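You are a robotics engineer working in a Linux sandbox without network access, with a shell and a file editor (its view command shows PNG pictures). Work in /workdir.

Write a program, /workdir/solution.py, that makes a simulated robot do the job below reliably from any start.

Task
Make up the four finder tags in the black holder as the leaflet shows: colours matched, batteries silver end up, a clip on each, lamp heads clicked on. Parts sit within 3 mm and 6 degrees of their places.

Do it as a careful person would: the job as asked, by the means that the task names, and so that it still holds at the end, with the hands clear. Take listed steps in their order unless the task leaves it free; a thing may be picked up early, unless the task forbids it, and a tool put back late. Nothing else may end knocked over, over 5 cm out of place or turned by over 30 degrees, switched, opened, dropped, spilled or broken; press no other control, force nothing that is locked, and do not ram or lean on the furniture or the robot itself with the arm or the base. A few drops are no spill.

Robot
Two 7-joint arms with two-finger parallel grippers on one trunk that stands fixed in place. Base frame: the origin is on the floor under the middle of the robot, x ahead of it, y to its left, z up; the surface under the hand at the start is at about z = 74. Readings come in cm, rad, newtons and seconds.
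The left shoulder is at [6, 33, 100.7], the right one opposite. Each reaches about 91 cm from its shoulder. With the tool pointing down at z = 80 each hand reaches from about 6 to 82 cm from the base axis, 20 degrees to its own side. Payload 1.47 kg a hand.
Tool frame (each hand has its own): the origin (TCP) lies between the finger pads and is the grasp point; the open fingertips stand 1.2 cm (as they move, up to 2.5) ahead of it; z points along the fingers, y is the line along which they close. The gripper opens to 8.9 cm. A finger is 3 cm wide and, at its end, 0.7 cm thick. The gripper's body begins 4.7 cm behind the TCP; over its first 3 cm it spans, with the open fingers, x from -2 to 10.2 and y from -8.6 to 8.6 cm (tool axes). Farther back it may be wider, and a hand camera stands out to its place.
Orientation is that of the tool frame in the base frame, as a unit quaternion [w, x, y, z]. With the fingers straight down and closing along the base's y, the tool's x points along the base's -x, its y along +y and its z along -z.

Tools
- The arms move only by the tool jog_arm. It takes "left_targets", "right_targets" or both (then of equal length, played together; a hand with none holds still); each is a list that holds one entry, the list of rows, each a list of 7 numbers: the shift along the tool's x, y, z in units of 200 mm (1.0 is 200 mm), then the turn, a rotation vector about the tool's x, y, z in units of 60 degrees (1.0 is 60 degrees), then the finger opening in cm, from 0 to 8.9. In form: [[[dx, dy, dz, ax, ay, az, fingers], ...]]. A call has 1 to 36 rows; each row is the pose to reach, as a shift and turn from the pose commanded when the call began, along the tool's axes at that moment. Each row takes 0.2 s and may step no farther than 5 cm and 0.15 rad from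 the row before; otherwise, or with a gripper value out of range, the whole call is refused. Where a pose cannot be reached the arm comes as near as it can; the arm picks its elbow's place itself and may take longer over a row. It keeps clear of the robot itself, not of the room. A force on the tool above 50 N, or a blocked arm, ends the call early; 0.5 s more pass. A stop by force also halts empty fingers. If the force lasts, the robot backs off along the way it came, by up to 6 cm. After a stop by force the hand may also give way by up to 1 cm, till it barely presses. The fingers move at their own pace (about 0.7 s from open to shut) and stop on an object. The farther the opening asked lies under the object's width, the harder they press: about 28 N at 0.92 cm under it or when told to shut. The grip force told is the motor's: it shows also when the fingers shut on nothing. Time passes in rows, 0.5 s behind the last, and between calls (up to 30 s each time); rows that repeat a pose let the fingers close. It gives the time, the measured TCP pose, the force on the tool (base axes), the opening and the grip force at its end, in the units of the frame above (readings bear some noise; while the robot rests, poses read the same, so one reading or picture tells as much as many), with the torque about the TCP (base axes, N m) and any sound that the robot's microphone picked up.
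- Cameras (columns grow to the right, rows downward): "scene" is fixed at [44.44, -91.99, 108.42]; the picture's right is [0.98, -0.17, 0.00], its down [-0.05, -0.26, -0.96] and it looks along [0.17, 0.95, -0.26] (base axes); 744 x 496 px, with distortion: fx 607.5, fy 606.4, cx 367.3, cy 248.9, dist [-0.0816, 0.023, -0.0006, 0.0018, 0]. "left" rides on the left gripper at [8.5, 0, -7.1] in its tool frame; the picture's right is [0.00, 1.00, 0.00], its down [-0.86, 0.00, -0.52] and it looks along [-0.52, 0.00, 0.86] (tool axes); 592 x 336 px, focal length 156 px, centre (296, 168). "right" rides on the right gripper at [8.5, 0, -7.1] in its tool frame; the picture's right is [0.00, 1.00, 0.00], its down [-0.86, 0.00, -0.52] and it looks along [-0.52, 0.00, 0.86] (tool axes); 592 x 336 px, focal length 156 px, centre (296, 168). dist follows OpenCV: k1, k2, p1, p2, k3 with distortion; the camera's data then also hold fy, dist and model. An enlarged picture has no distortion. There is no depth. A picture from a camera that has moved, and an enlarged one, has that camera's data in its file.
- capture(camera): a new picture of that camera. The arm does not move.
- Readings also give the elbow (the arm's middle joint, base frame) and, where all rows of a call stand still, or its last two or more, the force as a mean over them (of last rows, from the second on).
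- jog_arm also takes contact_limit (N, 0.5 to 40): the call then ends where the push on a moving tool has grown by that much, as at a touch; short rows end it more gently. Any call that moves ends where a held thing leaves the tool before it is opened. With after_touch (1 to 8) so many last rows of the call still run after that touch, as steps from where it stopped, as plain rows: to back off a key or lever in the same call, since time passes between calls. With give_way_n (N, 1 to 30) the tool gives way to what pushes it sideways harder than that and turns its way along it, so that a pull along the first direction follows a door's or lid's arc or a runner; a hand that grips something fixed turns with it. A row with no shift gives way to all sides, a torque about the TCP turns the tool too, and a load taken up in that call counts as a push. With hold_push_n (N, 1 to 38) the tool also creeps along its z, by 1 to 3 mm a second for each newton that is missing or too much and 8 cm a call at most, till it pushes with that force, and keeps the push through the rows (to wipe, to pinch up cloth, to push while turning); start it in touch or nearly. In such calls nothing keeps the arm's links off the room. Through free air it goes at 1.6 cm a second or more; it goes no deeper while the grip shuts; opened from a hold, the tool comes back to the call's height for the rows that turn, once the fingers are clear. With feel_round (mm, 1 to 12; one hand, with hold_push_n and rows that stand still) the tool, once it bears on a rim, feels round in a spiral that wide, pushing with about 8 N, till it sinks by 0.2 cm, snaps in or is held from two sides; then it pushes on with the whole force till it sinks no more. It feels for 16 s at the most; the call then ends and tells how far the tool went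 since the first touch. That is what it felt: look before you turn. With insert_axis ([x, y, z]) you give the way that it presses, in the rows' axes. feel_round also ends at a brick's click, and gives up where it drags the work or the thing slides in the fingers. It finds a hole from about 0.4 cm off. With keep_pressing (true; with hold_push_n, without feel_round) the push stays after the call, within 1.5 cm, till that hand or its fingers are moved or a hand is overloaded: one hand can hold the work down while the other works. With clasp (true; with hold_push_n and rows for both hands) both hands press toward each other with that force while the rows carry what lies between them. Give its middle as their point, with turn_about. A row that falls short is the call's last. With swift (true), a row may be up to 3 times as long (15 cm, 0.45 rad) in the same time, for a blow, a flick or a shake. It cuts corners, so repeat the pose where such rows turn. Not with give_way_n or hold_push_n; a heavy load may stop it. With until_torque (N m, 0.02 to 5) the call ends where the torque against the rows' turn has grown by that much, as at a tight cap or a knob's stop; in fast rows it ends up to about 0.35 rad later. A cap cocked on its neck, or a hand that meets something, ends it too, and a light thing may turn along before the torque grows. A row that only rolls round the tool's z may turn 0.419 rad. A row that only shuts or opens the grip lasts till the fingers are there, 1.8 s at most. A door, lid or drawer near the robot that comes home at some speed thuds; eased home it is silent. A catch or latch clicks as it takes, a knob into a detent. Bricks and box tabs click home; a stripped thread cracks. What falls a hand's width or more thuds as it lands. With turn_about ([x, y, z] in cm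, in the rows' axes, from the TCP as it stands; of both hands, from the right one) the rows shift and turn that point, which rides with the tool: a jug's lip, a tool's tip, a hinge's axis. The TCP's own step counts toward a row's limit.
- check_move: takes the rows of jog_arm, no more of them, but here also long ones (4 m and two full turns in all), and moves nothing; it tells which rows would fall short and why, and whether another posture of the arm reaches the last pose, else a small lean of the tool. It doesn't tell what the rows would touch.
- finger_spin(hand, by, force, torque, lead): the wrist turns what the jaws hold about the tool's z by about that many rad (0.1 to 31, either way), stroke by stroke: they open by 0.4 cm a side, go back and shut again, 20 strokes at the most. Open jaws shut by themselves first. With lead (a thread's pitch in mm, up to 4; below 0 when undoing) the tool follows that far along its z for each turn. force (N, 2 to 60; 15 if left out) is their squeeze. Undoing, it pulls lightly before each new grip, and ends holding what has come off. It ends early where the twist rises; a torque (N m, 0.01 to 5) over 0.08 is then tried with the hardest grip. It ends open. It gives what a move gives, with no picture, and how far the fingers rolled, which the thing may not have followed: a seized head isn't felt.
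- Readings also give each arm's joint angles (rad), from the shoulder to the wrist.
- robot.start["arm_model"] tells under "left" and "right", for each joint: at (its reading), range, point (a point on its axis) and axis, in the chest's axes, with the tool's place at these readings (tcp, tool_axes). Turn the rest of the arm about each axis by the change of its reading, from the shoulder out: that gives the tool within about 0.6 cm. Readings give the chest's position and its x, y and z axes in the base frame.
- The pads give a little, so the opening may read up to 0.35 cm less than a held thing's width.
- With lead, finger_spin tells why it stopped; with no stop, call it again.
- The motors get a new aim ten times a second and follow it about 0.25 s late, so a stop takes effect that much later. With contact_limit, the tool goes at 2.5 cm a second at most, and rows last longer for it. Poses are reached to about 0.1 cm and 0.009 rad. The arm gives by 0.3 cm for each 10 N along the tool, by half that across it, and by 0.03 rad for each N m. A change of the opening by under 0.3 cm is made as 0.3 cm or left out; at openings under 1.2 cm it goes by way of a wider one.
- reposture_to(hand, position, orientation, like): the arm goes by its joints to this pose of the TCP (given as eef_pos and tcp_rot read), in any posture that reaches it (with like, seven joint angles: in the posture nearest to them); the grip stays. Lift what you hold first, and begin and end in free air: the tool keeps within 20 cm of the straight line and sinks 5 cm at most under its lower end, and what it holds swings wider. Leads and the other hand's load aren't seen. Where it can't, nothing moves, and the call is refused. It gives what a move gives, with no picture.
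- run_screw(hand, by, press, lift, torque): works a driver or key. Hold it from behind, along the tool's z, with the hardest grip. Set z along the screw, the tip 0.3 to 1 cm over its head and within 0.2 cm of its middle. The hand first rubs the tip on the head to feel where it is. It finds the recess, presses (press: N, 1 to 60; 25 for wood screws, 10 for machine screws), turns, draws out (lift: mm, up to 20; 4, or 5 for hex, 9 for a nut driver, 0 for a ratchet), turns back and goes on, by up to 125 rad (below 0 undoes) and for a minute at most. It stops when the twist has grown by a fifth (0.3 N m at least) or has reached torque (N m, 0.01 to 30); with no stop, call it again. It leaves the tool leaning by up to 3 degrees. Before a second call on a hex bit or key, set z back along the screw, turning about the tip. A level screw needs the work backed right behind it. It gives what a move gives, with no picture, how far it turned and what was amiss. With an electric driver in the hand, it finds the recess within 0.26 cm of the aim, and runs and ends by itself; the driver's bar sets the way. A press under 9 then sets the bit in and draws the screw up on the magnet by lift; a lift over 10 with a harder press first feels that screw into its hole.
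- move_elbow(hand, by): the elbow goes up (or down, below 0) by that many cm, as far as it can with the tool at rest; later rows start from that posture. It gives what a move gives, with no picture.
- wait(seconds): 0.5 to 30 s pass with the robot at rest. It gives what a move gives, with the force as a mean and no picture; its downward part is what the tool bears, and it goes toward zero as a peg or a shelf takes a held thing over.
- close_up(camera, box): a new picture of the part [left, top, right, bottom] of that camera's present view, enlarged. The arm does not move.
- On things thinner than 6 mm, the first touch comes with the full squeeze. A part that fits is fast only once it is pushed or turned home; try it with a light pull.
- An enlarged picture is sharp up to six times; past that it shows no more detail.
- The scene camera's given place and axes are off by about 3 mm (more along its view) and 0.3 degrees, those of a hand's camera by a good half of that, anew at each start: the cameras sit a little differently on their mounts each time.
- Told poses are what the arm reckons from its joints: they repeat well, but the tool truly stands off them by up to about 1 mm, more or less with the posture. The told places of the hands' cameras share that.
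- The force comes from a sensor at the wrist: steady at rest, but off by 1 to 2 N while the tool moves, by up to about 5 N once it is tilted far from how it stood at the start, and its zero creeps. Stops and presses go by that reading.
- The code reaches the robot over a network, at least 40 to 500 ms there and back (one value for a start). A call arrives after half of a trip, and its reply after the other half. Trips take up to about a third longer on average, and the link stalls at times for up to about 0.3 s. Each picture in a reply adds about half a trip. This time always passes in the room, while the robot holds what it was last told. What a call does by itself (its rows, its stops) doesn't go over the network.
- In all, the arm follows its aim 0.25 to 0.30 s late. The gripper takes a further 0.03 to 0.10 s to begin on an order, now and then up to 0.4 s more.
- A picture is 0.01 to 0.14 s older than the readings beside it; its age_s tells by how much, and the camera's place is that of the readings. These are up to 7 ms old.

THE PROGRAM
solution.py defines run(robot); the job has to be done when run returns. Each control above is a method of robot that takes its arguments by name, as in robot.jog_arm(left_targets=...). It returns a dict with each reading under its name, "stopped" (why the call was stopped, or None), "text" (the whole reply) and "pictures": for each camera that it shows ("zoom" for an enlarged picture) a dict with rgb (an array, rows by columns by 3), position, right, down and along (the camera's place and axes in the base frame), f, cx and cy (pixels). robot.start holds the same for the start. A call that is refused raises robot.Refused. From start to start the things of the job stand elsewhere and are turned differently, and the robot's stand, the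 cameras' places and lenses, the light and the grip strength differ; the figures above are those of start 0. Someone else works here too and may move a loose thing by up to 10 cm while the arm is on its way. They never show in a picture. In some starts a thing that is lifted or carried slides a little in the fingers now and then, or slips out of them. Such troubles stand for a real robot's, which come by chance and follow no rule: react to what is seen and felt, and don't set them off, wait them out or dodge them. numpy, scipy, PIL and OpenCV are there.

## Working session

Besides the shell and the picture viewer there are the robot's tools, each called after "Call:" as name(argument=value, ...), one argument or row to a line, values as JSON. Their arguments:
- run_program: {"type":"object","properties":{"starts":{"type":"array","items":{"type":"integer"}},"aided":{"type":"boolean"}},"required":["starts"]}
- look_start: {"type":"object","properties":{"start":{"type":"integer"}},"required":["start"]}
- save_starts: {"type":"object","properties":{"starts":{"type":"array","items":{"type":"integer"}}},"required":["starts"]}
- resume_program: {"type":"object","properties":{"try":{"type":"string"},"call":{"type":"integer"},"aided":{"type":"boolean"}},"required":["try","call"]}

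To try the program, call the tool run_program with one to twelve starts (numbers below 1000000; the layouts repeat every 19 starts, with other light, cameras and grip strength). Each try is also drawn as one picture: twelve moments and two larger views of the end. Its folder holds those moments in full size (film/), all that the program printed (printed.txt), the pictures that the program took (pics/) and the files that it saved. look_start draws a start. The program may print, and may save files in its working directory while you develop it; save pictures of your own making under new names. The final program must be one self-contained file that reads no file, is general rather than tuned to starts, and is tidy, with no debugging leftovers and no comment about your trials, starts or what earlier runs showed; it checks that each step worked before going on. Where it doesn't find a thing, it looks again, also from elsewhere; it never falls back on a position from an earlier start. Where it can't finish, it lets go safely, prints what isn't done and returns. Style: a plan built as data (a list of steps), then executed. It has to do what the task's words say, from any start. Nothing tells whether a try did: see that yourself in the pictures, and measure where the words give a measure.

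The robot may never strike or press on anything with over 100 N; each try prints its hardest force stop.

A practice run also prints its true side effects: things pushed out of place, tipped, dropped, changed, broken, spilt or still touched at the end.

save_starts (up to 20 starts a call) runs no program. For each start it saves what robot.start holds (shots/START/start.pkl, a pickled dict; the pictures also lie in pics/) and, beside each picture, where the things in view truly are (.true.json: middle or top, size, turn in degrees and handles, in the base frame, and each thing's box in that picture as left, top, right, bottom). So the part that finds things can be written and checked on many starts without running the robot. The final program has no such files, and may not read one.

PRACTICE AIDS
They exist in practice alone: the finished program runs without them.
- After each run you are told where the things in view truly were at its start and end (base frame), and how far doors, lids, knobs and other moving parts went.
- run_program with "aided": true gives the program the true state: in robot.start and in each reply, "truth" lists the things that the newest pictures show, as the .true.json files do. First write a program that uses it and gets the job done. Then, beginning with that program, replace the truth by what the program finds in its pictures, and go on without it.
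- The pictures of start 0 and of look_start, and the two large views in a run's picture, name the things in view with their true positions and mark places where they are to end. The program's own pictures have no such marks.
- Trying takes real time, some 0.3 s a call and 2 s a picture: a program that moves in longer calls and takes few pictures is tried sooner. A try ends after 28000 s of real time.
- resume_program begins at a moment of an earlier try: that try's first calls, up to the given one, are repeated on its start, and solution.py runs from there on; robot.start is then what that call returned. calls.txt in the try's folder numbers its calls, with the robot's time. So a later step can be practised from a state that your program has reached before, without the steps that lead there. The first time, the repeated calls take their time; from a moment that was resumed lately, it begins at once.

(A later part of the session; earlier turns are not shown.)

```bash
cd /workdir; ls; wc -l src/*.py dev/*.py; ls runs | tail -8
```

```text
build.py
dev
pics
runs
shots
solution.py
src
start0
tmp
    13 src/a_head.py
   212 src/b_geometry.py
   180 src/c_things.py
   431 src/d_vision.py
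   187 src/e_arm.py
   268 src/f_planner.py
   306 src/g_bench.py
   286 src/h_hands.py
   317 src/i_job.py
    31 dev/brief.py
    26 dev/c1.py
    29 dev/c2.py
    21 dev/c3.py
    72 dev/calib.py
    73 dev/devhooks.py
    19 dev/e1.py
    28 dev/e2.py
    31 dev/e3.py
    13 dev/e4.py
    23 dev/e5.py
    19 dev/exp_peck.py
    15 dev/exp_track.py
    26 dev/lib.py
    14 dev/mont.py
     6 dev/ov.py
     9 dev/ovc.py
     7 dev/show.py
     6 dev/sub.py
    35 dev/t1.py
    12 dev/t10.py
     5 dev/t11.py
    31 dev/t12.py
    32 dev/t13.py
    15 dev/t14.py
    12 dev/t15.py
    30 dev/t16.py
     7 dev/t17.py
    22 dev/t2.py
    31 dev/t3.py
    15 dev/t4.py
    27 dev/t5.py
    11 dev/t6.py
    24 dev/t7.py
    11 dev/t8.py
     6 dev/t9.py
    87 dev/xlib.py
  3081 total
016_start1
016_start10
016_start11
016_start9
017_start17
017_start18
017_start20
017_start29
```

```bash
cd /workdir; cat src/a_head.py src/b_geometry.py src/c_things.py
```

```text
"""Make up the four finder tags in the black holder: barrel, battery, clip and lamp head.

Lengths are in cm, angles in rad, forces in N.  A pose is a 4 x 4 matrix.
"""
import contextlib
import functools
import itertools
from collections import namedtuple

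import cv2
import numpy as np
from scipy.spatial.transform import Rotation


# ---------------------------------------------------------------- poses

EX, EY, EZ = np.eye(3)
DEG = np.pi / 180


def unit(v):
    v = np.asarray(v, float)
    return v / np.maximum(np.linalg.norm(v, axis=-1, keepdims=True), 1e-12)


def turn(vector):
    """Rotation matrix of a rotation vector."""
    return cv2.Rodrigues(np.asarray(vector, float).reshape(3, 1))[0]


def turn_vector(matrix):
    return Rotation.from_matrix(matrix).as_rotvec()


def angle_between(a, b):
    return float(np.arccos(np.clip(unit(a) @ unit(b), -1, 1)))


def pose(position=(0, 0, 0), rotation=None):
    t = np.eye(4)
    t[:3, 3] = position
    if rotation is not None:
        t[:3, :3] = rotation
    return t


def inverse(t):
    return pose(-t[:3, :3].T @ t[:3, 3], t[:3, :3].T)


def apply(t, points):
    return np.asarray(points, float) @ t[:3, :3].T + t[:3, 3]


def shifted(t, shift):
    return pose(t[:3, 3] + shift, t[:3, :3])


def turned_about(t, point, vector):
    r = turn(vector)
    return pose(point + r @ (t[:3, 3] - point), r @ t[:3, :3])


def frame(z, x=EX):
    """Rotation whose z axis is z and whose x axis is as near to x as can be."""
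    z = unit(z)
    y = np.cross(z, x)
    y = unit(y if np.linalg.norm(y) > 1e-6 else np.cross(z, np.roll(x, 1)))
    return np.column_stack([np.cross(y, z), y, z])


def heading(angle):
    return np.array([np.cos(angle), np.sin(angle), 0.0])


def gap(a, b):
    """Distance and angle between two poses."""
    cosine = (np.trace(a[:3, :3].T @ b[:3, :3]) - 1) / 2
    return float(np.linalg.norm(a[:3, 3] - b[:3, 3])), float(np.arccos(np.clip(cosine, -1, 1)))


def between(a, b, share):
    step = turn_vector(a[:3, :3].T @ b[:3, :3])
    return pose(a[:3, 3] + share * (b[:3, 3] - a[:3, 3]), a[:3, :3] @ turn(share * step))


# ---------------------------------------------------------------- solids

def line_samples(a, b, spacing):
    count = max(2, int(np.linalg.norm(b - a) / spacing + 0.37))
    return a + np.outer((np.arange(count) + 0.5) / count, b - a), np.tile(unit(b - a), (count, 1))


def circle_samples(centre, radius, spacing):
    count = max(12, int(2 * np.pi * radius / spacing + 0.37))
    angles = (np.arange(count) + 0.5) * 2 * np.pi / count
    outward = np.column_stack([np.cos(angles), np.sin(angles), np.zeros(count)])
    return centre + radius * outward, np.cross(EZ, outward)


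def joined(pieces):
    return tuple(np.concatenate(column) for column in zip(*pieces))


class Lathe:
    """A solid of revolution about z.  The profile runs anticlockwise in (radius, z).

    rims names the corners that show as circles, walls the stretches that show as outlines.
    """

    def __init__(self, profile, rims=(), walls=(), at=(0, 0, 0)):
        self.at = np.array(at, float)
        self.a = np.array(profile, float)
        self.b = np.roll(self.a, -1, axis=0)
        self.rims, self.walls = rims, walls

    def edges(self, eye, spacing):
        pieces = [circle_samples(self.at + self.a[i, 1] * EZ, self.a[i, 0], spacing) for i in self.rims]
        eye = eye - self.at
        for i in self.walls:
            (r0, z0), (r1, z1) = self.a[i], self.b[i]
            cosine = (r0 + (r1 - r0) / (z1 - z0) * (eye[2] - z0)) / max(np.hypot(*eye[:2]), 1e-6)
            if abs(cosine) < 1:
                for side in (-1, 1):
                    out = heading(np.arctan2(eye[1], eye[0]) + side * np.arccos(cosine))
                    ends = [self.at + (r + 0.002) * out + z * EZ for r, z in (self.a[i], self.b[i])]
                    pieces.append(line_samples(*ends, spacing))
        return pieces

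    def hit(self, eye, rays):
        """How far along each ray the solid is first met."""
        o = eye - self.at
        (r0, z0), (r1, z1) = self.a.T, self.b.T
        flat = np.abs(z1 - z0) < 1e-6
        dx, dy, dz = (rays[:, k:k + 1] for k in range(3))
        with np.errstate(all="ignore"):
            t = (z0[flat] - o[2]) / dz
            r = np.hypot(o[0] + t * dx, o[1] + t * dy)
            found = [np.where(((r - r0[flat]) * (r - r1[flat]) < 0) & (t > 0), t, np.inf)]
            r0, z0, r1, z1 = r0[~flat], z0[~flat], r1[~flat], z1[~flat]
            slope = (r1 - r0) / (z1 - z0)
            at_eye = r0 + slope * (o[2] - z0)
            qa = dx ** 2 + dy ** 2 - (slope * dz) ** 2
            qb = o[0] * dx + o[1] * dy - at_eye * slope * dz
            root = np.sqrt(qb ** 2 - qa * (o[0] ** 2 + o[1] ** 2 - at_eye ** 2))
            for t in ((-qb - root) / qa, (-qb + root) / qa):
                z = o[2] + t * dz
                found.append(np.where(((z - z0) * (z - z1) < 0) & (t > 0), t, np.inf))
        return np.hstack(found).min(axis=1)

    def corners(self):
        return np.vstack([circle_samples(self.at + z * EZ, r, 0.5)[0] for r, z in self.a])

    def surface(self, spacing):
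        rings = []
        for a, b in zip(self.a, self.b):
            if a[0] or b[0]:
                for share in np.linspace(0, 1, int(np.linalg.norm(b - a) / spacing) + 1, endpoint=False):
                    r, z = a + share * (b - a)
                    rings.append(circle_samples(self.at + z * EZ, r, spacing)[0])
        return np.vstack(rings)


class Block:
    """A box between two corners.  It shows its edges unless plain."""

    def __init__(self, low, high, plain=False):
        self.low, self.high = np.minimum(low, high).astype(float), np.maximum(low, high).astype(float)
        self.plain = plain

    def corners(self):
        return np.array(list(itertools.product(*zip(self.low, self.high))))

    def edges(self, eye, spacing):
        c = self.corners()
        pairs = [(i, i | bit) for i in range(8) for bit in (1, 2, 4) if not i & bit]
        return [] if self.plain else [line_samples(c[i], c[j], spacing) for i, j in pairs]

    def hit(self, eye, rays):
        with np.errstate(all="ignore"):
            t0, t1 = (self.low - eye) / rays, (self.high - eye) / rays
        near, far = np.minimum(t0, t1).max(axis=1), np.maximum(t0, t1).min(axis=1)
        return np.where((near < far) & (near > 0), near, np.inf)

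    def surface(self, spacing):
        axes = [np.linspace(a, b, int((b - a) / spacing) + 2) for a, b in zip(self.low, self.high)]
        grid = np.stack(np.meshgrid(*axes), axis=-1).reshape(-1, 3)
        return grid[np.any((grid == self.low) | (grid == self.high), axis=1)]


class Shape:
    """Solids, and marks on them: circles (centre, radius) and lines (from, to).

    probes are (paint, points) inside the shape, margins (paint, points) just outside it.
    """

    def __init__(self, solids, circles=(), lines=(), probes=(), margins=(), spacing=0.15):
        self.solids, self.probes, self.margins, self.spacing = solids, probes, margins, spacing
        self.marks = [circle_samples(np.array(c, float), r, spacing) for c, r in circles]
        self.marks += [line_samples(np.array(a, float), np.array(b, float), spacing) for a, b in lines]

    def points(self):
        return np.vstack([solid.surface(0.2) for solid in self.solids])

    def middle(self):
        return (self.points.min(axis=0) + self.points.max(axis=0)) / 2

    def radius(self):
        return np.linalg.norm(self.points - self.middle, axis=1).max()

    def hit(self, eye, rays):
        return np.min([solid.hit(eye, rays) for solid in self.solids], axis=0)

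    def edges(self, eye):
        """Points and directions of the edges that the eye sees, in the shape's frame."""
        pieces = [piece for solid in self.solids for piece in solid.edges(eye, self.spacing)]
        slack = np.concatenate([np.full(len(p), 0.04) for p, _ in pieces]
                               + [np.full(len(p), 0.4) for p, _ in self.marks])
        points, directions = joined(pieces + self.marks)
        distance = np.linalg.norm(points - eye, axis=1)
        seen = self.hit(eye, (points - eye) / distance[:, None]) > distance - slack
        return points[seen], directions[seen]


# ---------------------------------------------------------------- the things of the job

START_LEVEL = 74.0
COLOURS = ("red", "yellow", "green", "blue")
HOLE_PLACES = dict(zip(COLOURS, (9.3, 3.1, -3.1, -9.3)))
ROW_PLACES = (7.8, 2.6, -2.6, -7.8)
HOLDER_TOP, HOLE_FLOOR = 2.58, 0.6
RACK_TOP, RACK_FLOOR = 1.83, 0.5
BARREL_SHOULDER, BARREL_TOP, BARREL_FLOOR = 5.0, 6.4, 2.8
BATTERY_TOP = 4.4
RING_HEIGHT = 0.71
HEAD_TOP = 4.25


def rings(radius, heights, count):
    return np.array([radius * heading(2 * np.pi * (k + 0.5 * i) / count) + z * EZ
                     for i, z in enumerate(heights) for k in range(count)])


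def lattice(xs, ys, zs):
    return np.array(list(itertools.product(xs, ys, zs)), float)


def outline(corners):
    return list(zip(corners, corners[1:] + corners[:1]))


HOLDER = Shape(
    [Block((-3.39, -12.14, 0), (3.39, 12.14, HOLDER_TOP))]
    + [Block((-1.2, side * 12.14, 0), (1.2, side * 14.41, 0.25)) for side in (-1, 1)],
    circles=[((0, y, HOLDER_TOP), 1.29) for y in HOLE_PLACES.values()],
    lines=[line for y in HOLE_PLACES.values() for line in outline(
        [(x, y + dy, HOLDER_TOP + 0.02) for x, dy in ((-3.108, -1.4), (-2.005, -1.4), (-2.005, 1.4), (-3.108, 1.4))])],
    probes=[(colour, lattice([-2.55], y + np.linspace(-1, 1, 5), [HOLDER_TOP])) for colour, y in HOLE_PLACES.items()]
    + [("dark", lattice([-1, 2.8], np.linspace(-11.5, 11.5, 8), [HOLDER_TOP]))],
    spacing=0.3)

RACK = Shape(
    [Block((-1.774, -9.78, 0), (1.774, 9.78, RACK_TOP))],
    circles=[((0, y, RACK_TOP), 0.694) for y in ROW_PLACES],
    probes=[("wood", lattice([-1.3, 1.3], np.linspace(-9.4, 9.4, 12), [RACK_TOP])),
            ("dark", lattice([0], ROW_PLACES, [RACK_TOP, RACK_TOP + 0.5]))],
    margins=[("wood", lattice([-2.6, 2.6], np.linspace(-9, 9, 5), [RACK_TOP])),
             ("wood", lattice([-1, 0, 1], [-10.6, 10.6], [RACK_TOP]))],
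    spacing=0.3)

PEG_BOARD = Shape(
    [Block((-2.18, -9.78, 0), (2.18, 9.78, 0.55))]
    + [Lathe([(0, 0.55), (1.025, 0.55), (1.025, 3.5), (0.82, 3.5), (0.82, 4.1), (0.65, 4.3), (0, 4.3)],
             rims=(2, 5), walls=(1, 3), at=(0, y, 0)) for y in ROW_PLACES],
    probes=[("wood", lattice([-1.7, 1.7], np.linspace(-9.4, 9.4, 12), [0.55])),
            ("wood", lattice([0], ROW_PLACES, [2.0, 3.0, 4.0]))],
    margins=[("wood", lattice([-3.0, 3.0], np.linspace(-9, 9, 5), [0.55])),
             ("wood", lattice([-1, 0, 1], [-10.6, 10.6], [0.55]))],
    spacing=0.3)

BARREL = Shape(
    [Lathe([(0, 0), (1.0, 0), (1.09, 0.1), (1.09, BARREL_SHOULDER), (0.89, BARREL_SHOULDER), (0.89, 6.3),
            (0.82, BARREL_TOP), (0.645, BARREL_TOP), (0.56, 6.2), (0.56, BARREL_FLOOR), (0, BARREL_FLOOR)],
           rims=(2, 3, 6, 7), walls=(2, 4))],
    probes=[("own", rings(0.75, np.linspace(0.3, 4.7, 7), 5)), ("own", rings(0.72, [5.4, 6.1], 5))],
    margins=[("own", rings(1.8, [0.3, 5.0], 8)), ("own", lattice([0], [0], [-0.9, 7.5]))])

BATTERY = Shape(
    [Lathe([(0, 0), (0.5, 0), (0.5, 2.92), (0.5, 4.25), (0.18, 4.25), (0.18, BATTERY_TOP), (0, BATTERY_TOP)],
           rims=(1, 2, 3), walls=(1, 2))],
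    probes=[("dark", rings(0.25, np.linspace(0.3, 2.6, 6), 3)), ("silver", rings(0.25, [3.3, 3.75, 3.95, 4.15], 3))],
    margins=[("dark", rings(1.2, [0.5, 2.2], 6)), ("dark", lattice([0], [0], [-0.7, 5.0]))],
    spacing=0.1)

CLIP = Shape(
    [Lathe([(0.93, 0), (1.3, 0), (1.3, RING_HEIGHT), (0.93, RING_HEIGHT)], rims=(0, 1, 2, 3), walls=(1,)),
     Block((1.33, -0.485, RING_HEIGHT - 3.09), (1.58, 0.485, RING_HEIGHT))],
    probes=[("grey", rings(1.11, [0.2, 0.55], 12)),
            ("grey", lattice([1.45], [-0.25, 0.25], np.linspace(-2.2, 0.4, 8)))],
    margins=[("grey", rings(2.1, [0.35], 10)), ("grey", lattice([1.45], [-1.2, 1.2], [-2.0, -1.2]))],
    spacing=0.12)

HEAD = Shape(
    [Lathe([(0, 1.0), (0.986, 1.0), (0.986, 0), (1.276, 0), (1.276, 1.8), (1.218, 1.8), (1.218, 3.39),
            (0.946, 4.0), (0.45, HEAD_TOP), (0, HEAD_TOP)], rims=(2, 3, 4, 7), walls=(3, 5, 6))],
    probes=[("dark", rings(0.95, [0.25, 0.85, 1.45], 6)), ("own", rings(0.85, [2.2, 2.9, 3.6], 6))],
    margins=[("own", rings(2.0, [2.9], 8)), ("own", lattice([0], [0], [5.0])), ("dark", rings(2.0, [0.8], 8))])

ROUND = (BARREL, BATTERY, HEAD)
TAG_ROOM = Shape([Block((-1.6, -1.35, 0), (1.35, 1.35, HOLE_FLOOR + BARREL_FLOOR + BATTERY_TOP))])


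def resting(shape, down):
    """The pose of a shape that lies on a level top at z = 0 with this direction of its own down."""
    rotation = frame(-unit(down)).T
    lowest = (shape.points @ rotation.T)[:, 2].min()
    return pose(np.r_[-(rotation @ shape.middle)[:2], -lowest], rotation)


def headings(shape, rest, step):
    """A resting pose, turned to every heading that looks different."""
    if shape in ROUND and abs(rest[2, 2]) > 0.999:
        return [rest]
    return [pose(rotation=turn(EZ * angle)) @ rest for angle in np.arange(0, 2 * np.pi, step)]


RESTS = {
    BARREL: [resting(BARREL, down) for down in (-EZ, -EX, EZ)],
    BATTERY: [resting(BATTERY, down) for down in (-EZ, -EX, EZ)],
    HEAD: [resting(HEAD, down) for down in ((-1, 0, 0.03), -EZ)],
    CLIP: [resting(CLIP, down)
           for down in ((-0.674, 0, -0.738), -EZ, (0.574, 0.819, 0), (0.574, -0.819, 0), EX, EZ)]}


class Thing:
    """Something on the table; at is its pose, or None while its place is not known.

    tag is the colour of the tag that a part is fitted to; sure says that it was looked at closely there.
    """

    def __init__(self, name, shape, colour=None, at=None):
        self.name, self.shape, self.colour, self.at = name, shape, colour, at
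        self.last_seen = self.tag = None
        self.sure = self.doubted = self.clicked = False
        self.asides = self.mends = 0

    def paint(self, name):
        return self.colour if name == "own" else name

    @property
    def middle(self):
        return apply(self.at, self.shape.middle)

    @property
    def points(self):
        return apply(self.at, self.shape.points)


# ---------------------------------------------------------------- the hand

WIDEST = 8.9
PAD_HALF_WIDTH, PAD_LENGTH = 1.5, 3.8
MOUNT = pose((8.5, 0, -7.1), np.column_stack([(0, 1, 0), (-0.8563, 0, -0.5165), (-0.5165, 0, 0.8563)]))


def tip_reach(opening):
    """How far ahead of the TCP the fingertips stand: they swing forward as they close."""
    return np.sqrt(5.5 ** 2 - (3.5465 - (8.89 - opening) / 2) ** 2) - 3.004


@functools.lru_cache(maxsize=None)
def hand_shape(opening):
    tip, inner = tip_reach(opening), opening / 2
    knuckle = min(5.2 + 0.52 * opening, 8.6)
    finger = [(1.6, inner, inner + 0.72, 0, 4.2), (0.8, inner, inner + 1.4, 1.05, 4.2),
              (1.6, inner, inner + 1.9, 3.6, 6.0), (1.9, inner, inner + 3.6, 5.2, 7.5), (1.9, 0, knuckle, 6.4, 11.0)]
    solids = [Block((-x, side * y0, tip - near), (x, side * y1, tip - far), plain=True)
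              for x, y0, y1, near, far in finger for side in (-1, 1)]
    body = [((-2.3, -5.3, -4.4), (2.3, 5.3, -8)), ((-3.8, -5.3, -8), (3.8, 5.3, -15)),
            ((-5.4, -1.9, -7.8), (-3, 1.9, -12.2)), ((-4.2, -4.2, -15), (4.2, 4.2, -22)),
            ((-6, -12, -22), (12, 12, -29)), ((7.0, -1.5, -6.2), (10.6, 1.5, -9.8)), ((3.5, -1.0, -8.3), (8, 1.0, -12.5))]
    solids += [Block(low, high, plain=True) for low, high in body]
    return Shape(solids)


@functools.lru_cache(maxsize=None)
def hand_points(opening):
    """Points on the hand and wrist; they lie closest on the fingertips."""
    solids = hand_shape(opening).solids
    spacings = [0.3 if solid.high[2] > 0 else 0.8 if solid.high[2] > -15 else 1.8 for solid in solids]
    return np.vstack([solid.surface(spacing) for solid, spacing in zip(solids, spacings)]).astype(np.float32)


def finger_marks(opening):
    """The crisp edges of the fingertips, by which a hand's camera is calibrated."""
    tip, inner = tip_reach(opening), opening / 2
    lines = [((-1.1, inner, tip - 0.132), (1.1, inner, tip - 0.132)),
             ((-1.478, inner, tip - 0.5), (-1.478, inner, tip - 1.3)),
             ((1.552, inner + 0.7, tip - 0.35), (1.552, inner + 0.7, tip - 1.0)),
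             ((1.4, inner + 0.3, tip - 0.035), (1.4, inner + 0.6, tip - 0.035))]
    return Shape([Block((-2.3, -5.3, -4.4), (2.3, 5.3, -8), plain=True)], spacing=0.06,
                 lines=[np.multiply(line, (1, side, 1)) for line in lines for side in (-1, 1)])
```

```bash
cd /workdir; cat src/d_vision.py
```

```text
# ---------------------------------------------------------------- pictures

PAINTS = ("table", "grey", "dark", "wood") + COLOURS
HUES = {"wood": (0.14, -0.15), "red": (0.82, 0.05), "yellow": (0.11, -0.9), "green": (-0.62, -0.33),
        "blue": (-0.4, 0.6)}
LOOKALIKES = {"grey": {"dark": 0.5}, "dark": {"grey": 0.3}, "silver": {"grey": 1, "dark": 0.6, "table": -0.2}}
USUAL_TINT = np.array([0.03, -0.11])
Fit = namedtuple("Fit", "at support count")


def log_colours(rgb, blur):
    """Red over green, blue over green and brightness, all as logarithms."""
    logs = np.log(cv2.GaussianBlur(rgb.astype(np.float32), (0, 0), blur) + 8)
    return logs[..., 0] - logs[..., 1], logs[..., 2] - logs[..., 1], logs.mean(axis=2)


def paint_values(paint, other):
    """What each paint in a picture says for this one, allowing for shade, sheen and mirroring."""
    values = {"table": -1, paint: 1, **LOOKALIKES.get(paint, {})}
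    return np.array([values.get(name, other) for name in PAINTS], np.float32)


def disc(radius, cell):
    return cv2.getStructuringElement(cv2.MORPH_ELLIPSE, (2 * int(round(radius / cell)) + 1,) * 2)


def in_the_way(eye, middle, radius, things):
    """The things that may hide something from an eye."""
    distance = np.linalg.norm(middle - eye)
    line = (middle - eye) / distance
    offsets = [thing.middle - eye for thing in things]
    return [thing for thing, offset in zip(things, offsets)
            if np.linalg.norm(offset - np.clip(offset @ line, 0, distance) * line) < radius + thing.shape.radius]


def unhidden(eye, points, things):
    distance = np.linalg.norm(points - eye, axis=1)
    rays = (points - eye) / distance[:, None]
    seen = np.ones(len(points), bool)
    for thing in things:
        seen &= thing.shape.hit(apply(inverse(thing.at), eye), rays @ thing.at[:3, :3]) > distance - 0.15
    return seen


class View:
    """A picture from a hand's camera, with the poses of the camera and the tool."""

    def __init__(self, picture, mount, opening, tint):
        axes = np.column_stack([picture[name] for name in ("right", "down", "along")])
        self.tool = pose(picture["position"], Rotation.from_matrix(axes).as_matrix()) @ inverse(MOUNT)
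        self.camera = self.tool @ mount
        self.eye = self.camera[:3, 3]
        self.rgb, self.focal = picture["rgb"], picture["f"]
        self.centre = np.array([picture["cx"], picture["cy"]]) - 0.5
        self.size = np.array(self.rgb.shape[1::-1])
        self.opening, self.tint = opening, tint
        self.hand = Thing("hand", hand_shape(round(opening, 1)), at=self.tool)
        self.layers = {}

    def project(self, points):
        local = (np.asarray(points) - self.eye) @ self.camera[:3, :3]
        depth = np.maximum(local[..., 2:], 0.3)
        return local[..., :2] / depth * self.focal + self.centre, depth[..., 0]

    def shows(self, pixels, border=3):
        return np.all((pixels > border) & (pixels < self.size - 1 - border), axis=-1)

    def scale(self, point):
        """Pixels to the cm at a point."""
        return self.focal / float(self.project(point)[1])

    def cover(self, thing, grow=0):
        """The pixels that a thing covers."""
        mask = np.zeros(self.rgb.shape[:2], np.uint8)
        for solid in thing.shape.solids:
            pixels, depth = self.project(apply(thing.at, solid.corners()))
            if depth.min() > 0.3:
                cv2.fillConvexPoly(mask, cv2.convexHull(np.round(pixels).astype(np.int32)), 1)
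        return cv2.dilate(mask, np.ones((2 * grow + 1,) * 2, np.uint8)) > 0

    def blind(self):
        return self.cover(self.hand, grow=2)

    def tint_at(self, points):
        """The commonest bright colour at these points of the table."""
        pixels = self.project(points)[0]
        x, y = pixels[self.shows(pixels)].astype(int).T
        red, blue, level = (layer[y, x] for layer in log_colours(self.rgb, 2.0))
        colours = np.column_stack([red, blue])[level > np.log(80)]
        tint = np.median(colours, axis=0) if len(colours) else USUAL_TINT
        for radius in (0.1, 0.06, 0.04):
            near = colours[np.linalg.norm(colours - tint, axis=1) < radius]
            tint = np.median(near, axis=0) if len(near) else tint
        return tint

    def paints(self):
        """The paint of each pixel, as an index into PAINTS."""
        red, blue, level = log_colours(self.rgb, 0.6 + self.focal / 700)
        red, blue = red - self.tint[0], blue - self.tint[1]
        bare = level[(np.hypot(red, blue) < 0.04) & (level > np.log(70))]
        shade = level - (np.percentile(bare, 70) if len(bare) > 2000 else np.log(150))
        paints = np.where(blue - 0.4 * red > 0.045, PAINTS.index("grey"), PAINTS.index("table"))
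        paints[shade < np.where(paints == PAINTS.index("grey"), -0.55, -0.9)] = PAINTS.index("dark")
        best = np.zeros_like(red)
        for name, hue in HUES.items():
            strength = np.hypot(*hue)
            along = (red * hue[0] + blue * hue[1]) / strength
            match = along / (np.hypot(red, blue) + 1e-6)
            found = (along > 0.5 * strength) & (match > 0.85) & (match > best)
            if name == "wood":
                found &= shade > -1.1
            paints[found], best[found] = PAINTS.index(name), match[found]
        return paints.astype(np.uint8)

    def evidence(self, paint, known=()):
        """For each pixel: 1 where it has this paint, -1 on the bare table, near 0 on other things."""
        image = paint_values(paint, -0.25)[self.paints]
        for thing in known:
            own = [paint_values(thing.paint(name), 0).argmax() for name, _ in thing.shape.probes]
            if np.any(paint_values(paint, 0)[own] > 0):
                grow = int(0.1 * min(self.scale(thing.middle), 100)) + 1
                image[self.cover(thing, grow) & np.isin(self.paints, own)] = -0.1
        image[self.blind] = 0
        return image

    def plan(self, image, corner, cell, counts):
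        """An image laid onto a level grid that begins at a corner; rows run along y."""
        lens = np.array([[self.focal, 0, self.centre[0]], [0, self.focal, self.centre[1]], [0, 0, 1]])
        matrix = lens @ self.camera[:3, :3].T @ np.column_stack([cell * EX, cell * EY, corner - self.eye])
        return cv2.warpPerspective(image, matrix, tuple(map(int, counts[:2])),
                                   flags=cv2.INTER_LINEAR | cv2.WARP_INVERSE_MAP)

    def layer(self, level):
        """Brightness and colour, blurred for edges of a given coarseness, and the grain of their slopes."""
        if level not in self.layers:
            r, g, b = cv2.split(cv2.GaussianBlur(self.rgb.astype(np.float32), (0, 0), 0.7 * 2 ** level))
            layer = np.dstack([(r + g + b) / 3, 1.2 * (r - g), 1.2 * (b - (r + g) / 2)])
            step = 2 ** level
            grain = np.median(np.linalg.norm(layer[::4, step:] - layer[::4, :-step], axis=2))
            self.layers[level] = layer, grain
        return self.layers[level]

    def edges_near(self, pixels, normals, doubt):
        """Offsets along the normals at which edges lie, and how clear each one is (0 to 1)."""
        level = int(np.clip(np.log2(doubt / 2.5), 0, 2))
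        layer, grain = self.layer(level)
        step = 0.5 * 2 ** level
        count = int(2.5 * doubt / step) + 5
        offsets = np.arange(-count, count + 1) * step
        profile = 0
        for aside in (-3, 0, 3):
            spots = pixels[:, None] + offsets[:, None] * normals[:, None] \
                + aside * step * (normals[:, ::-1] * (1, -1))[:, None]
            profile = profile + cv2.remap(layer, spots.astype(np.float32), None, cv2.INTER_CUBIC,
                                          borderMode=cv2.BORDER_REPLICATE) / 3
        slope = np.linalg.norm(profile[:, 2:] - profile[:, :-2], axis=2)
        a, b, c = slope[:, :-2], slope[:, 1:-1], slope[:, 2:]
        clear = np.clip((b - 1.5 * grain) / (3 * grain + 4), 0, 1) * ((b > a) & (b >= c))
        return offsets[2:-2] + np.clip(0.5 * (a - c) / np.minimum(a - 2 * b + c, -1e-6), -1, 1) * step, clear


# ---------------------------------------------------------------- fitting a shape to edges

def edge_equations(view, shape, at, base, pivot, hiders, doubt):
    """How the shape's edges move in a picture with its pose, and where edges lie near them."""
    placed = base @ at
    points, directions = shape.edges(apply(inverse(placed), view.eye))
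    points, directions = apply(placed, points), directions @ placed[:3, :3].T
    pixels, depth = view.project(points)
    seen = view.shows(pixels) & unhidden(view.eye, points, hiders)
    if seen.sum() < 4:
        return None
    points, directions, pixels, depth = points[seen], directions[seen], pixels[seen], depth[seen]
    along = view.project(points + 0.01 * directions)[0] - pixels
    normals = unit(along[:, ::-1] * (1, -1))
    outward = np.sum(normals * (pixels - view.centre), axis=1) / view.focal
    slope = np.column_stack([normals, -outward]) * (view.focal / depth)[:, None]
    pull = slope @ view.camera[:3, :3].T @ base[:3, :3]
    jacobian = np.hstack([pull, np.cross(apply(inverse(base), points) - pivot, pull)])
    share = np.minimum(np.linalg.norm(along, axis=1) * 100 * shape.spacing / 4, 1)
    return (jacobian, slope[:, :2], share) + view.edges_near(pixels, normals, doubt)


def fit(shapes, views, start, spread, reach, others, held=False, pivot=None):
    """Move a shape (one for each view) from start till its edges lie on those in the pictures.

    The pose is in the tool's frame if held.  spread is how far it is expected to be off start,
    along and about that frame's axes; reach is how far edges are looked for at first.
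    The hand and the others may hide it; with others None nothing does.
    """
    bases = [view.tool if held else np.eye(4) for view in views]
    middle = apply(start, shapes[0].middle)
    pivot = middle if pivot is None else pivot
    hiders = [[] if others is None else
              in_the_way(view.eye, apply(base, middle), shapes[0].radius + reach, others) + [view.hand]
              for view, base in zip(views, bases)]
    scales = [view.scale(apply(base, middle)) for view, base in zip(views, bases)]
    slack = 0.04 if len(views) > 1 and not held else 1e-4
    prior = 1 / np.r_[spread, np.full(2 * len(views), slack)] ** 2
    state, at, support, count = np.zeros(len(prior)), start, 0.0, 0.0
    rounds = int(np.log(max(reach * max(scales) / 1.2, 1)) / np.log(1.6)) + 3
    for k in range(rounds):
        blocks = []
        for i, view in enumerate(views):
            doubt = max(reach * scales[i] / 1.6 ** k, 1.2)
            found = edge_equations(view, shapes[i], at, bases[i], pivot + state[:3], hiders[i], doubt)
            if found:
                jacobian = np.zeros((len(found[0]), len(state)))
                jacobian[:, :6], jacobian[:, 6 + 2 * i:8 + 2 * i] = found[:2]
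                blocks.append((jacobian, doubt) + found[2:])
        if not blocks:
            return Fit(start, 0.0, 0.0)
        linear = np.r_[state[:6], np.zeros(len(state) - 6)]
        for _ in range(4):
            normal, right, support, count = np.diag(prior), -prior * linear, 0.0, 0.0
            for jacobian, doubt, share, offsets, clear in blocks:
                misses = offsets - (jacobian @ (state - linear))[:, None]
                votes = clear * np.exp(-0.5 * (misses / doubt) ** 2)
                best = np.arange(len(votes)), votes.argmax(axis=1)
                weight = share * votes[best] / (1 + (misses[best] / (0.6 * doubt)) ** 2) / doubt ** 2
                normal = normal + jacobian.T @ (jacobian * weight[:, None])
                right = right + jacobian.T @ (weight * offsets[best])
                support, count = support + share @ votes[best], count + share.sum()
            state = linear + np.linalg.solve(normal, right)
        at = shifted(turned_about(start, pivot, state[3:6]), state[:3])
    return Fit(at, support / count, count)


# ---------------------------------------------------------------- searching for a thing

ON_TABLE = (1, 1, 0.08, 0.02, 0.02, 0.5)
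ANYHOW = (1, 1, 0.6, 0.4, 0.4, 0.5)
IN_FINGERS = (0.12, 0.05, 0.12, 0.03, 0.05, 0.04)
SLID = (0.4, 0.05, 0.4, 0.06, 0.2, 0.06)
CLEAR_FIT, FAIR_FIT = 0.75, 0.55


def paint_volume(views, paint, known, corner, cell, counts, ground):
    """The mean evidence for a paint over the views, on a grid (z, y, x); only the table's top counts."""
    total, weight = np.zeros((2, *counts[::-1]), np.float32)
    for view in views:
        image = np.dstack([view.evidence(paint, known), ~view.blind]).astype(np.float32)
        for k in range(counts[2]):
            evidence, seen = cv2.split(view.plan(image, corner + k * cell * EZ, cell, counts))
            total[k] += evidence
            weight[k] += seen
    if ground:
        grid = corner[:2] + cell * np.dstack(np.meshgrid(np.arange(counts[0]), np.arange(counts[1])))
        total[:, ~ground.top[ground.cells(grid)]] = -0.25
    return total / np.maximum(weight, min(len(views), 1.4))


def candidates(thing, views, rests, low, high, cell, known, peaks=1, ground=None):
    """Poses at which the thing's paints fit best: rests, shifted by anything from low to high."""
    shape = thing.shape
    groups = [(thing.paint(name), points, False) for name, points in shape.probes] \
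        + [(thing.paint(name), points, True) for name, points in shape.margins]
    cells = [np.round(np.array([apply(rest, points) for rest in rests]) / cell).astype(int) for _, points, _ in groups]
    first = np.min([c.min(axis=(0, 1)) for c in cells], axis=0)
    last = np.max([c.max(axis=(0, 1)) for c in cells], axis=0)
    span = np.round((high - low) / cell).astype(int) + 1
    volumes = {paint: paint_volume(views, paint, known, low + first * cell, cell, span + last - first, ground)
               for paint in {group[0] for group in groups}}
    inner, outer = (sum(len(points) for _, points, flag in groups if flag == margin) for margin in (False, True))
    windows = [np.lib.stride_tricks.sliding_window_view(
        np.maximum(volumes[paint], 0) * (-0.7 / outer) if margin else volumes[paint] / inner, span[::-1])
        for paint, _, margin in groups]
    found = []
    for i, rest in enumerate(rests):
        scores = sum(window[tuple((c[i] - first).T[::-1])].sum(axis=0) for window, c in zip(windows, cells))
        for _ in range(peaks):
            z, y, x = np.unravel_index(scores.argmax(), scores.shape)
            if scores[z, y, x] < 0.05:
                break
            found.append((float(scores[z, y, x]), shifted(rest, low + cell * np.array([x, y, z]))))
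            clear = int(2.5 / cell)
            scores[:, max(y - clear, 0):y + clear, max(x - clear, 0):x + clear] = -1
    return sorted(found, key=lambda item: -item[0])


def agreement(thing, at, views, known):
    """How well the paints in the pictures fit the thing at a pose (up to 1), and at how many points.

    Pale parts mirror the table, so its paint speaks for them where the table itself can't show.
    """
    inside, outside = [], [0.0]
    itself = Thing(thing.name, thing.shape, at=at)
    for view in views:
        far = itself.middle + 25 * unit(itself.middle - view.eye)
        hiders = in_the_way(view.eye, far, thing.shape.radius + 3, known) + [view.hand]
        for groups, values in ((thing.shape.probes, inside), (thing.shape.margins, outside)):
            for name, points in groups:
                points = apply(at, points)
                pixels = view.project(points)[0]
                seen = view.shows(pixels) & unhidden(view.eye, points, hiders)
                x, y = np.round(pixels[seen]).astype(int).T
                paints, beyond = view.paints[y, x], points[seen] + 25 * unit(points[seen] - view.eye)
                said = paint_values(thing.paint(name), 0)[paints]
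                if values is outside:
                    said = said[unhidden(view.eye, beyond, [itself] + hiders)] == 1
                elif name in ("grey", "silver"):
                    said[(paints == PAINTS.index("table")) & ~unhidden(view.eye, beyond, hiders)] = 0.7
                values += list(said)
    return (np.sum(inside) / (len(inside) + 4) - 0.7 * np.mean(outside)), len(inside)


def shape_gap(shape, a, b):
    """Distance and angle between two poses of a shape, given its symmetry."""
    turned = angle_between(a[:3, 2], b[:3, 2]) if shape in ROUND else gap(a, b)[1]
    return np.linalg.norm(apply(a, shape.middle) - apply(b, shape.middle)), turned


def same_pose(shape, a, b, distance, angle):
    return bool(np.all(np.less(shape_gap(shape, a, b), (distance, angle))))


def judge(thing, views, start, spread, reach, known):
    """Fit a thing from start; returns the quality of the fit (0 to 1) and the pose."""
    found = fit([thing.shape] * len(views), views, start, spread, reach, known)
    paints = agreement(thing, found.at, views, known)[0]
    thing.last = (found.support, paints, found.count)  #dev
    return float(np.sqrt(found.support * found.count / (found.count + 3) * max(paints, 0))), found.at


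def best_fit(thing, views, starts, spread, reach, known):
    """The quality and the pose of the best of the fits from several starts."""
    return max((judge(thing, views, start, spread, reach, known) for start in starts), key=lambda item: item[0])


def fit_closely(thing, view, spread, known):
    """A fit to a hair.  Rims that lie close together mislead a single fit, so it starts from all round."""
    steps = np.arange(-2, 3) * 0.11
    fits = [fit([thing.shape], [view], shifted(thing.at, shift), spread, 0.07, known)
            for shift in lattice(steps, steps, [0]) if np.linalg.norm(shift) < 0.3]
    return max(fits, key=lambda found: found.support - 0.25 * shape_gap(thing.shape, found.at, thing.at)[0])


def slides(shape, view, held, count=36):
    """The poses that a held part may have slid to between the pads, as far as blurred edges tell."""
    pivot, steps = apply(held, RING_HEIGHT / 2 * EZ if shape is CLIP else shape.middle), np.arange(-11, 12) * 0.1
    layer, grain = view.layer(2)
    slopes = np.stack(np.gradient(layer, axis=(1, 0)), axis=2) * 4
    poses, scores = [], []
    for spin, swing in itertools.product(np.arange(-30, 31, 15) if shape is CLIP else [0], range(-28, 29, 4)):
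        at = turned_about(held @ pose(rotation=turn(EZ * spin * DEG)), pivot, EY * swing * DEG)
        placed = view.tool @ at
        points, directions = (column[::2] for column in shape.edges(apply(inverse(placed), view.eye)))
        points, directions = apply(placed, points), directions @ placed[:3, :3].T
        along = view.project(points + 0.01 * directions)[0] - view.project(points)[0]
        share = np.linalg.norm(along, axis=1) * unhidden(view.eye, points, [view.hand])
        shifts = lattice(steps, [0], steps)
        pixels = view.project(points + (shifts @ view.tool[:3, :3].T)[:, None])[0]
        x, y = np.moveaxis(np.clip(pixels + 0.5, 0, view.size - 1).astype(int), 2, 0)
        across = np.einsum("spkc,pk->spc", slopes[y, x], unit(along[:, ::-1] * (1, -1)))
        clear = np.clip(np.linalg.norm(across, axis=2) / (3 * grain + 6), 0, 1)
        scores += list(clear @ share / (share.sum() + 1e-6) - 0.04 * np.linalg.norm(shifts, axis=1) - 0.001 * abs(swing))
        poses += [(at, shift) for shift in shifts]
    found = []
    for k in np.argsort(scores)[::-1][:1000]:
        at = shifted(*poses[k])
        if len(found) < count and not any(same_pose(shape, at, other, 0.25, 7 * DEG) for other in found):
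            found.append(at)
    return found


def fit_held(shape, view, held, known, thorough):
    """Fit a part in the fingers; if thorough, also where it may have slid to."""
    def merit(found):
        return found.support - np.dot(shape_gap(shape, found.at, held), (0.05, 0.1))

    best = fit([shape], [view], held, IN_FINGERS, 0.2, known, held=True)
    if thorough or best.support < 0.5:
        slid = max((fit([shape], [view], start, SLID, 0.2, known, held=True) for start in slides(shape, view, held)),
                   key=merit)
        best = slid if merit(slid) > best.support + 0.04 else best
    return best


def search(thing, views, rests, low, high, cell, spread, known, tries=6):
    """The quality and the pose of a thing's best fit in a region."""
    best, tried = (0.0, None), []
    for score, at in candidates(thing, views, rests, np.array(low), np.array(high), cell, known):
        if len(tried) == tries or score < 0.4 * best[0]:
            break
        if not any(same_pose(thing.shape, at, other, 1.0, 1.0 / thing.shape.radius) for other in tried):
            tried.append(at)
            result = judge(thing, views, at, spread, cell, known)
            if DEV.get("verbose"): note("     try", score, result[0], np.array(thing.last), result[1])  #dev
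            best = max(best, result, key=lambda item: item[0])
    return best


def all_rests(shape, table, step):
    return [shifted(at, table * EZ) for rest in RESTS[shape] for at in headings(shape, rest, step)]


def all_leanings(shape, table):
    """Poses in every orientation, with the lowest point on the table."""
    heights = np.linspace(-1, 1, 92)[1:-1]
    downs = [np.sqrt(1 - z * z) * heading(2.4 * k) + z * EZ for k, z in enumerate(heights)]
    if shape is not CLIP:
        downs = [(-np.sin(angle), 0, np.cos(angle)) for angle in np.arange(0, 181, 15) * DEG]
    return [shifted(at, table * EZ) for down in downs for at in headings(shape, resting(shape, down), 20 * DEG)]


def pin_down(thing, views, spot, table, known, radius=1.8):
    """The quality and pose of a part near a spot, however it lies."""
    low, high = np.r_[spot[:2] - radius, 0], np.r_[spot[:2] + radius, 0]
    views = [view for view in views if view.shows(view.project(np.r_[spot[:2], table + 1.5])[0], -10)]
    if not views:
        return 0.0, None
    best = search(thing, views, all_rests(thing.shape, table, 15 * DEG), low, high, 0.2, ON_TABLE, known, tries=4)
    if best[0] < CLEAR_FIT:
        quality, at = search(thing, views, all_leanings(thing.shape, table), low, high + 2.7 * EZ, 0.3, ANYHOW, known)
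        best = max(best, (quality - 0.03, at), key=lambda item: item[0])
    return best


def spots_of(thing, views, low, high, level, ground, known):
    """Places in a region where a part may lie on a level, the likeliest first."""
    spots = []
    for _, at in candidates(thing, views, all_rests(thing.shape, level, 30 * DEG),
                            np.r_[low[:2], 0], np.r_[high[:2], 0], 0.35, known, peaks=12, ground=ground):
        spot = apply(at, thing.shape.middle)
        if all(np.linalg.norm((spot - other)[:2]) > 2.2 for other in spots):
            spots.append(spot)
    return spots
```

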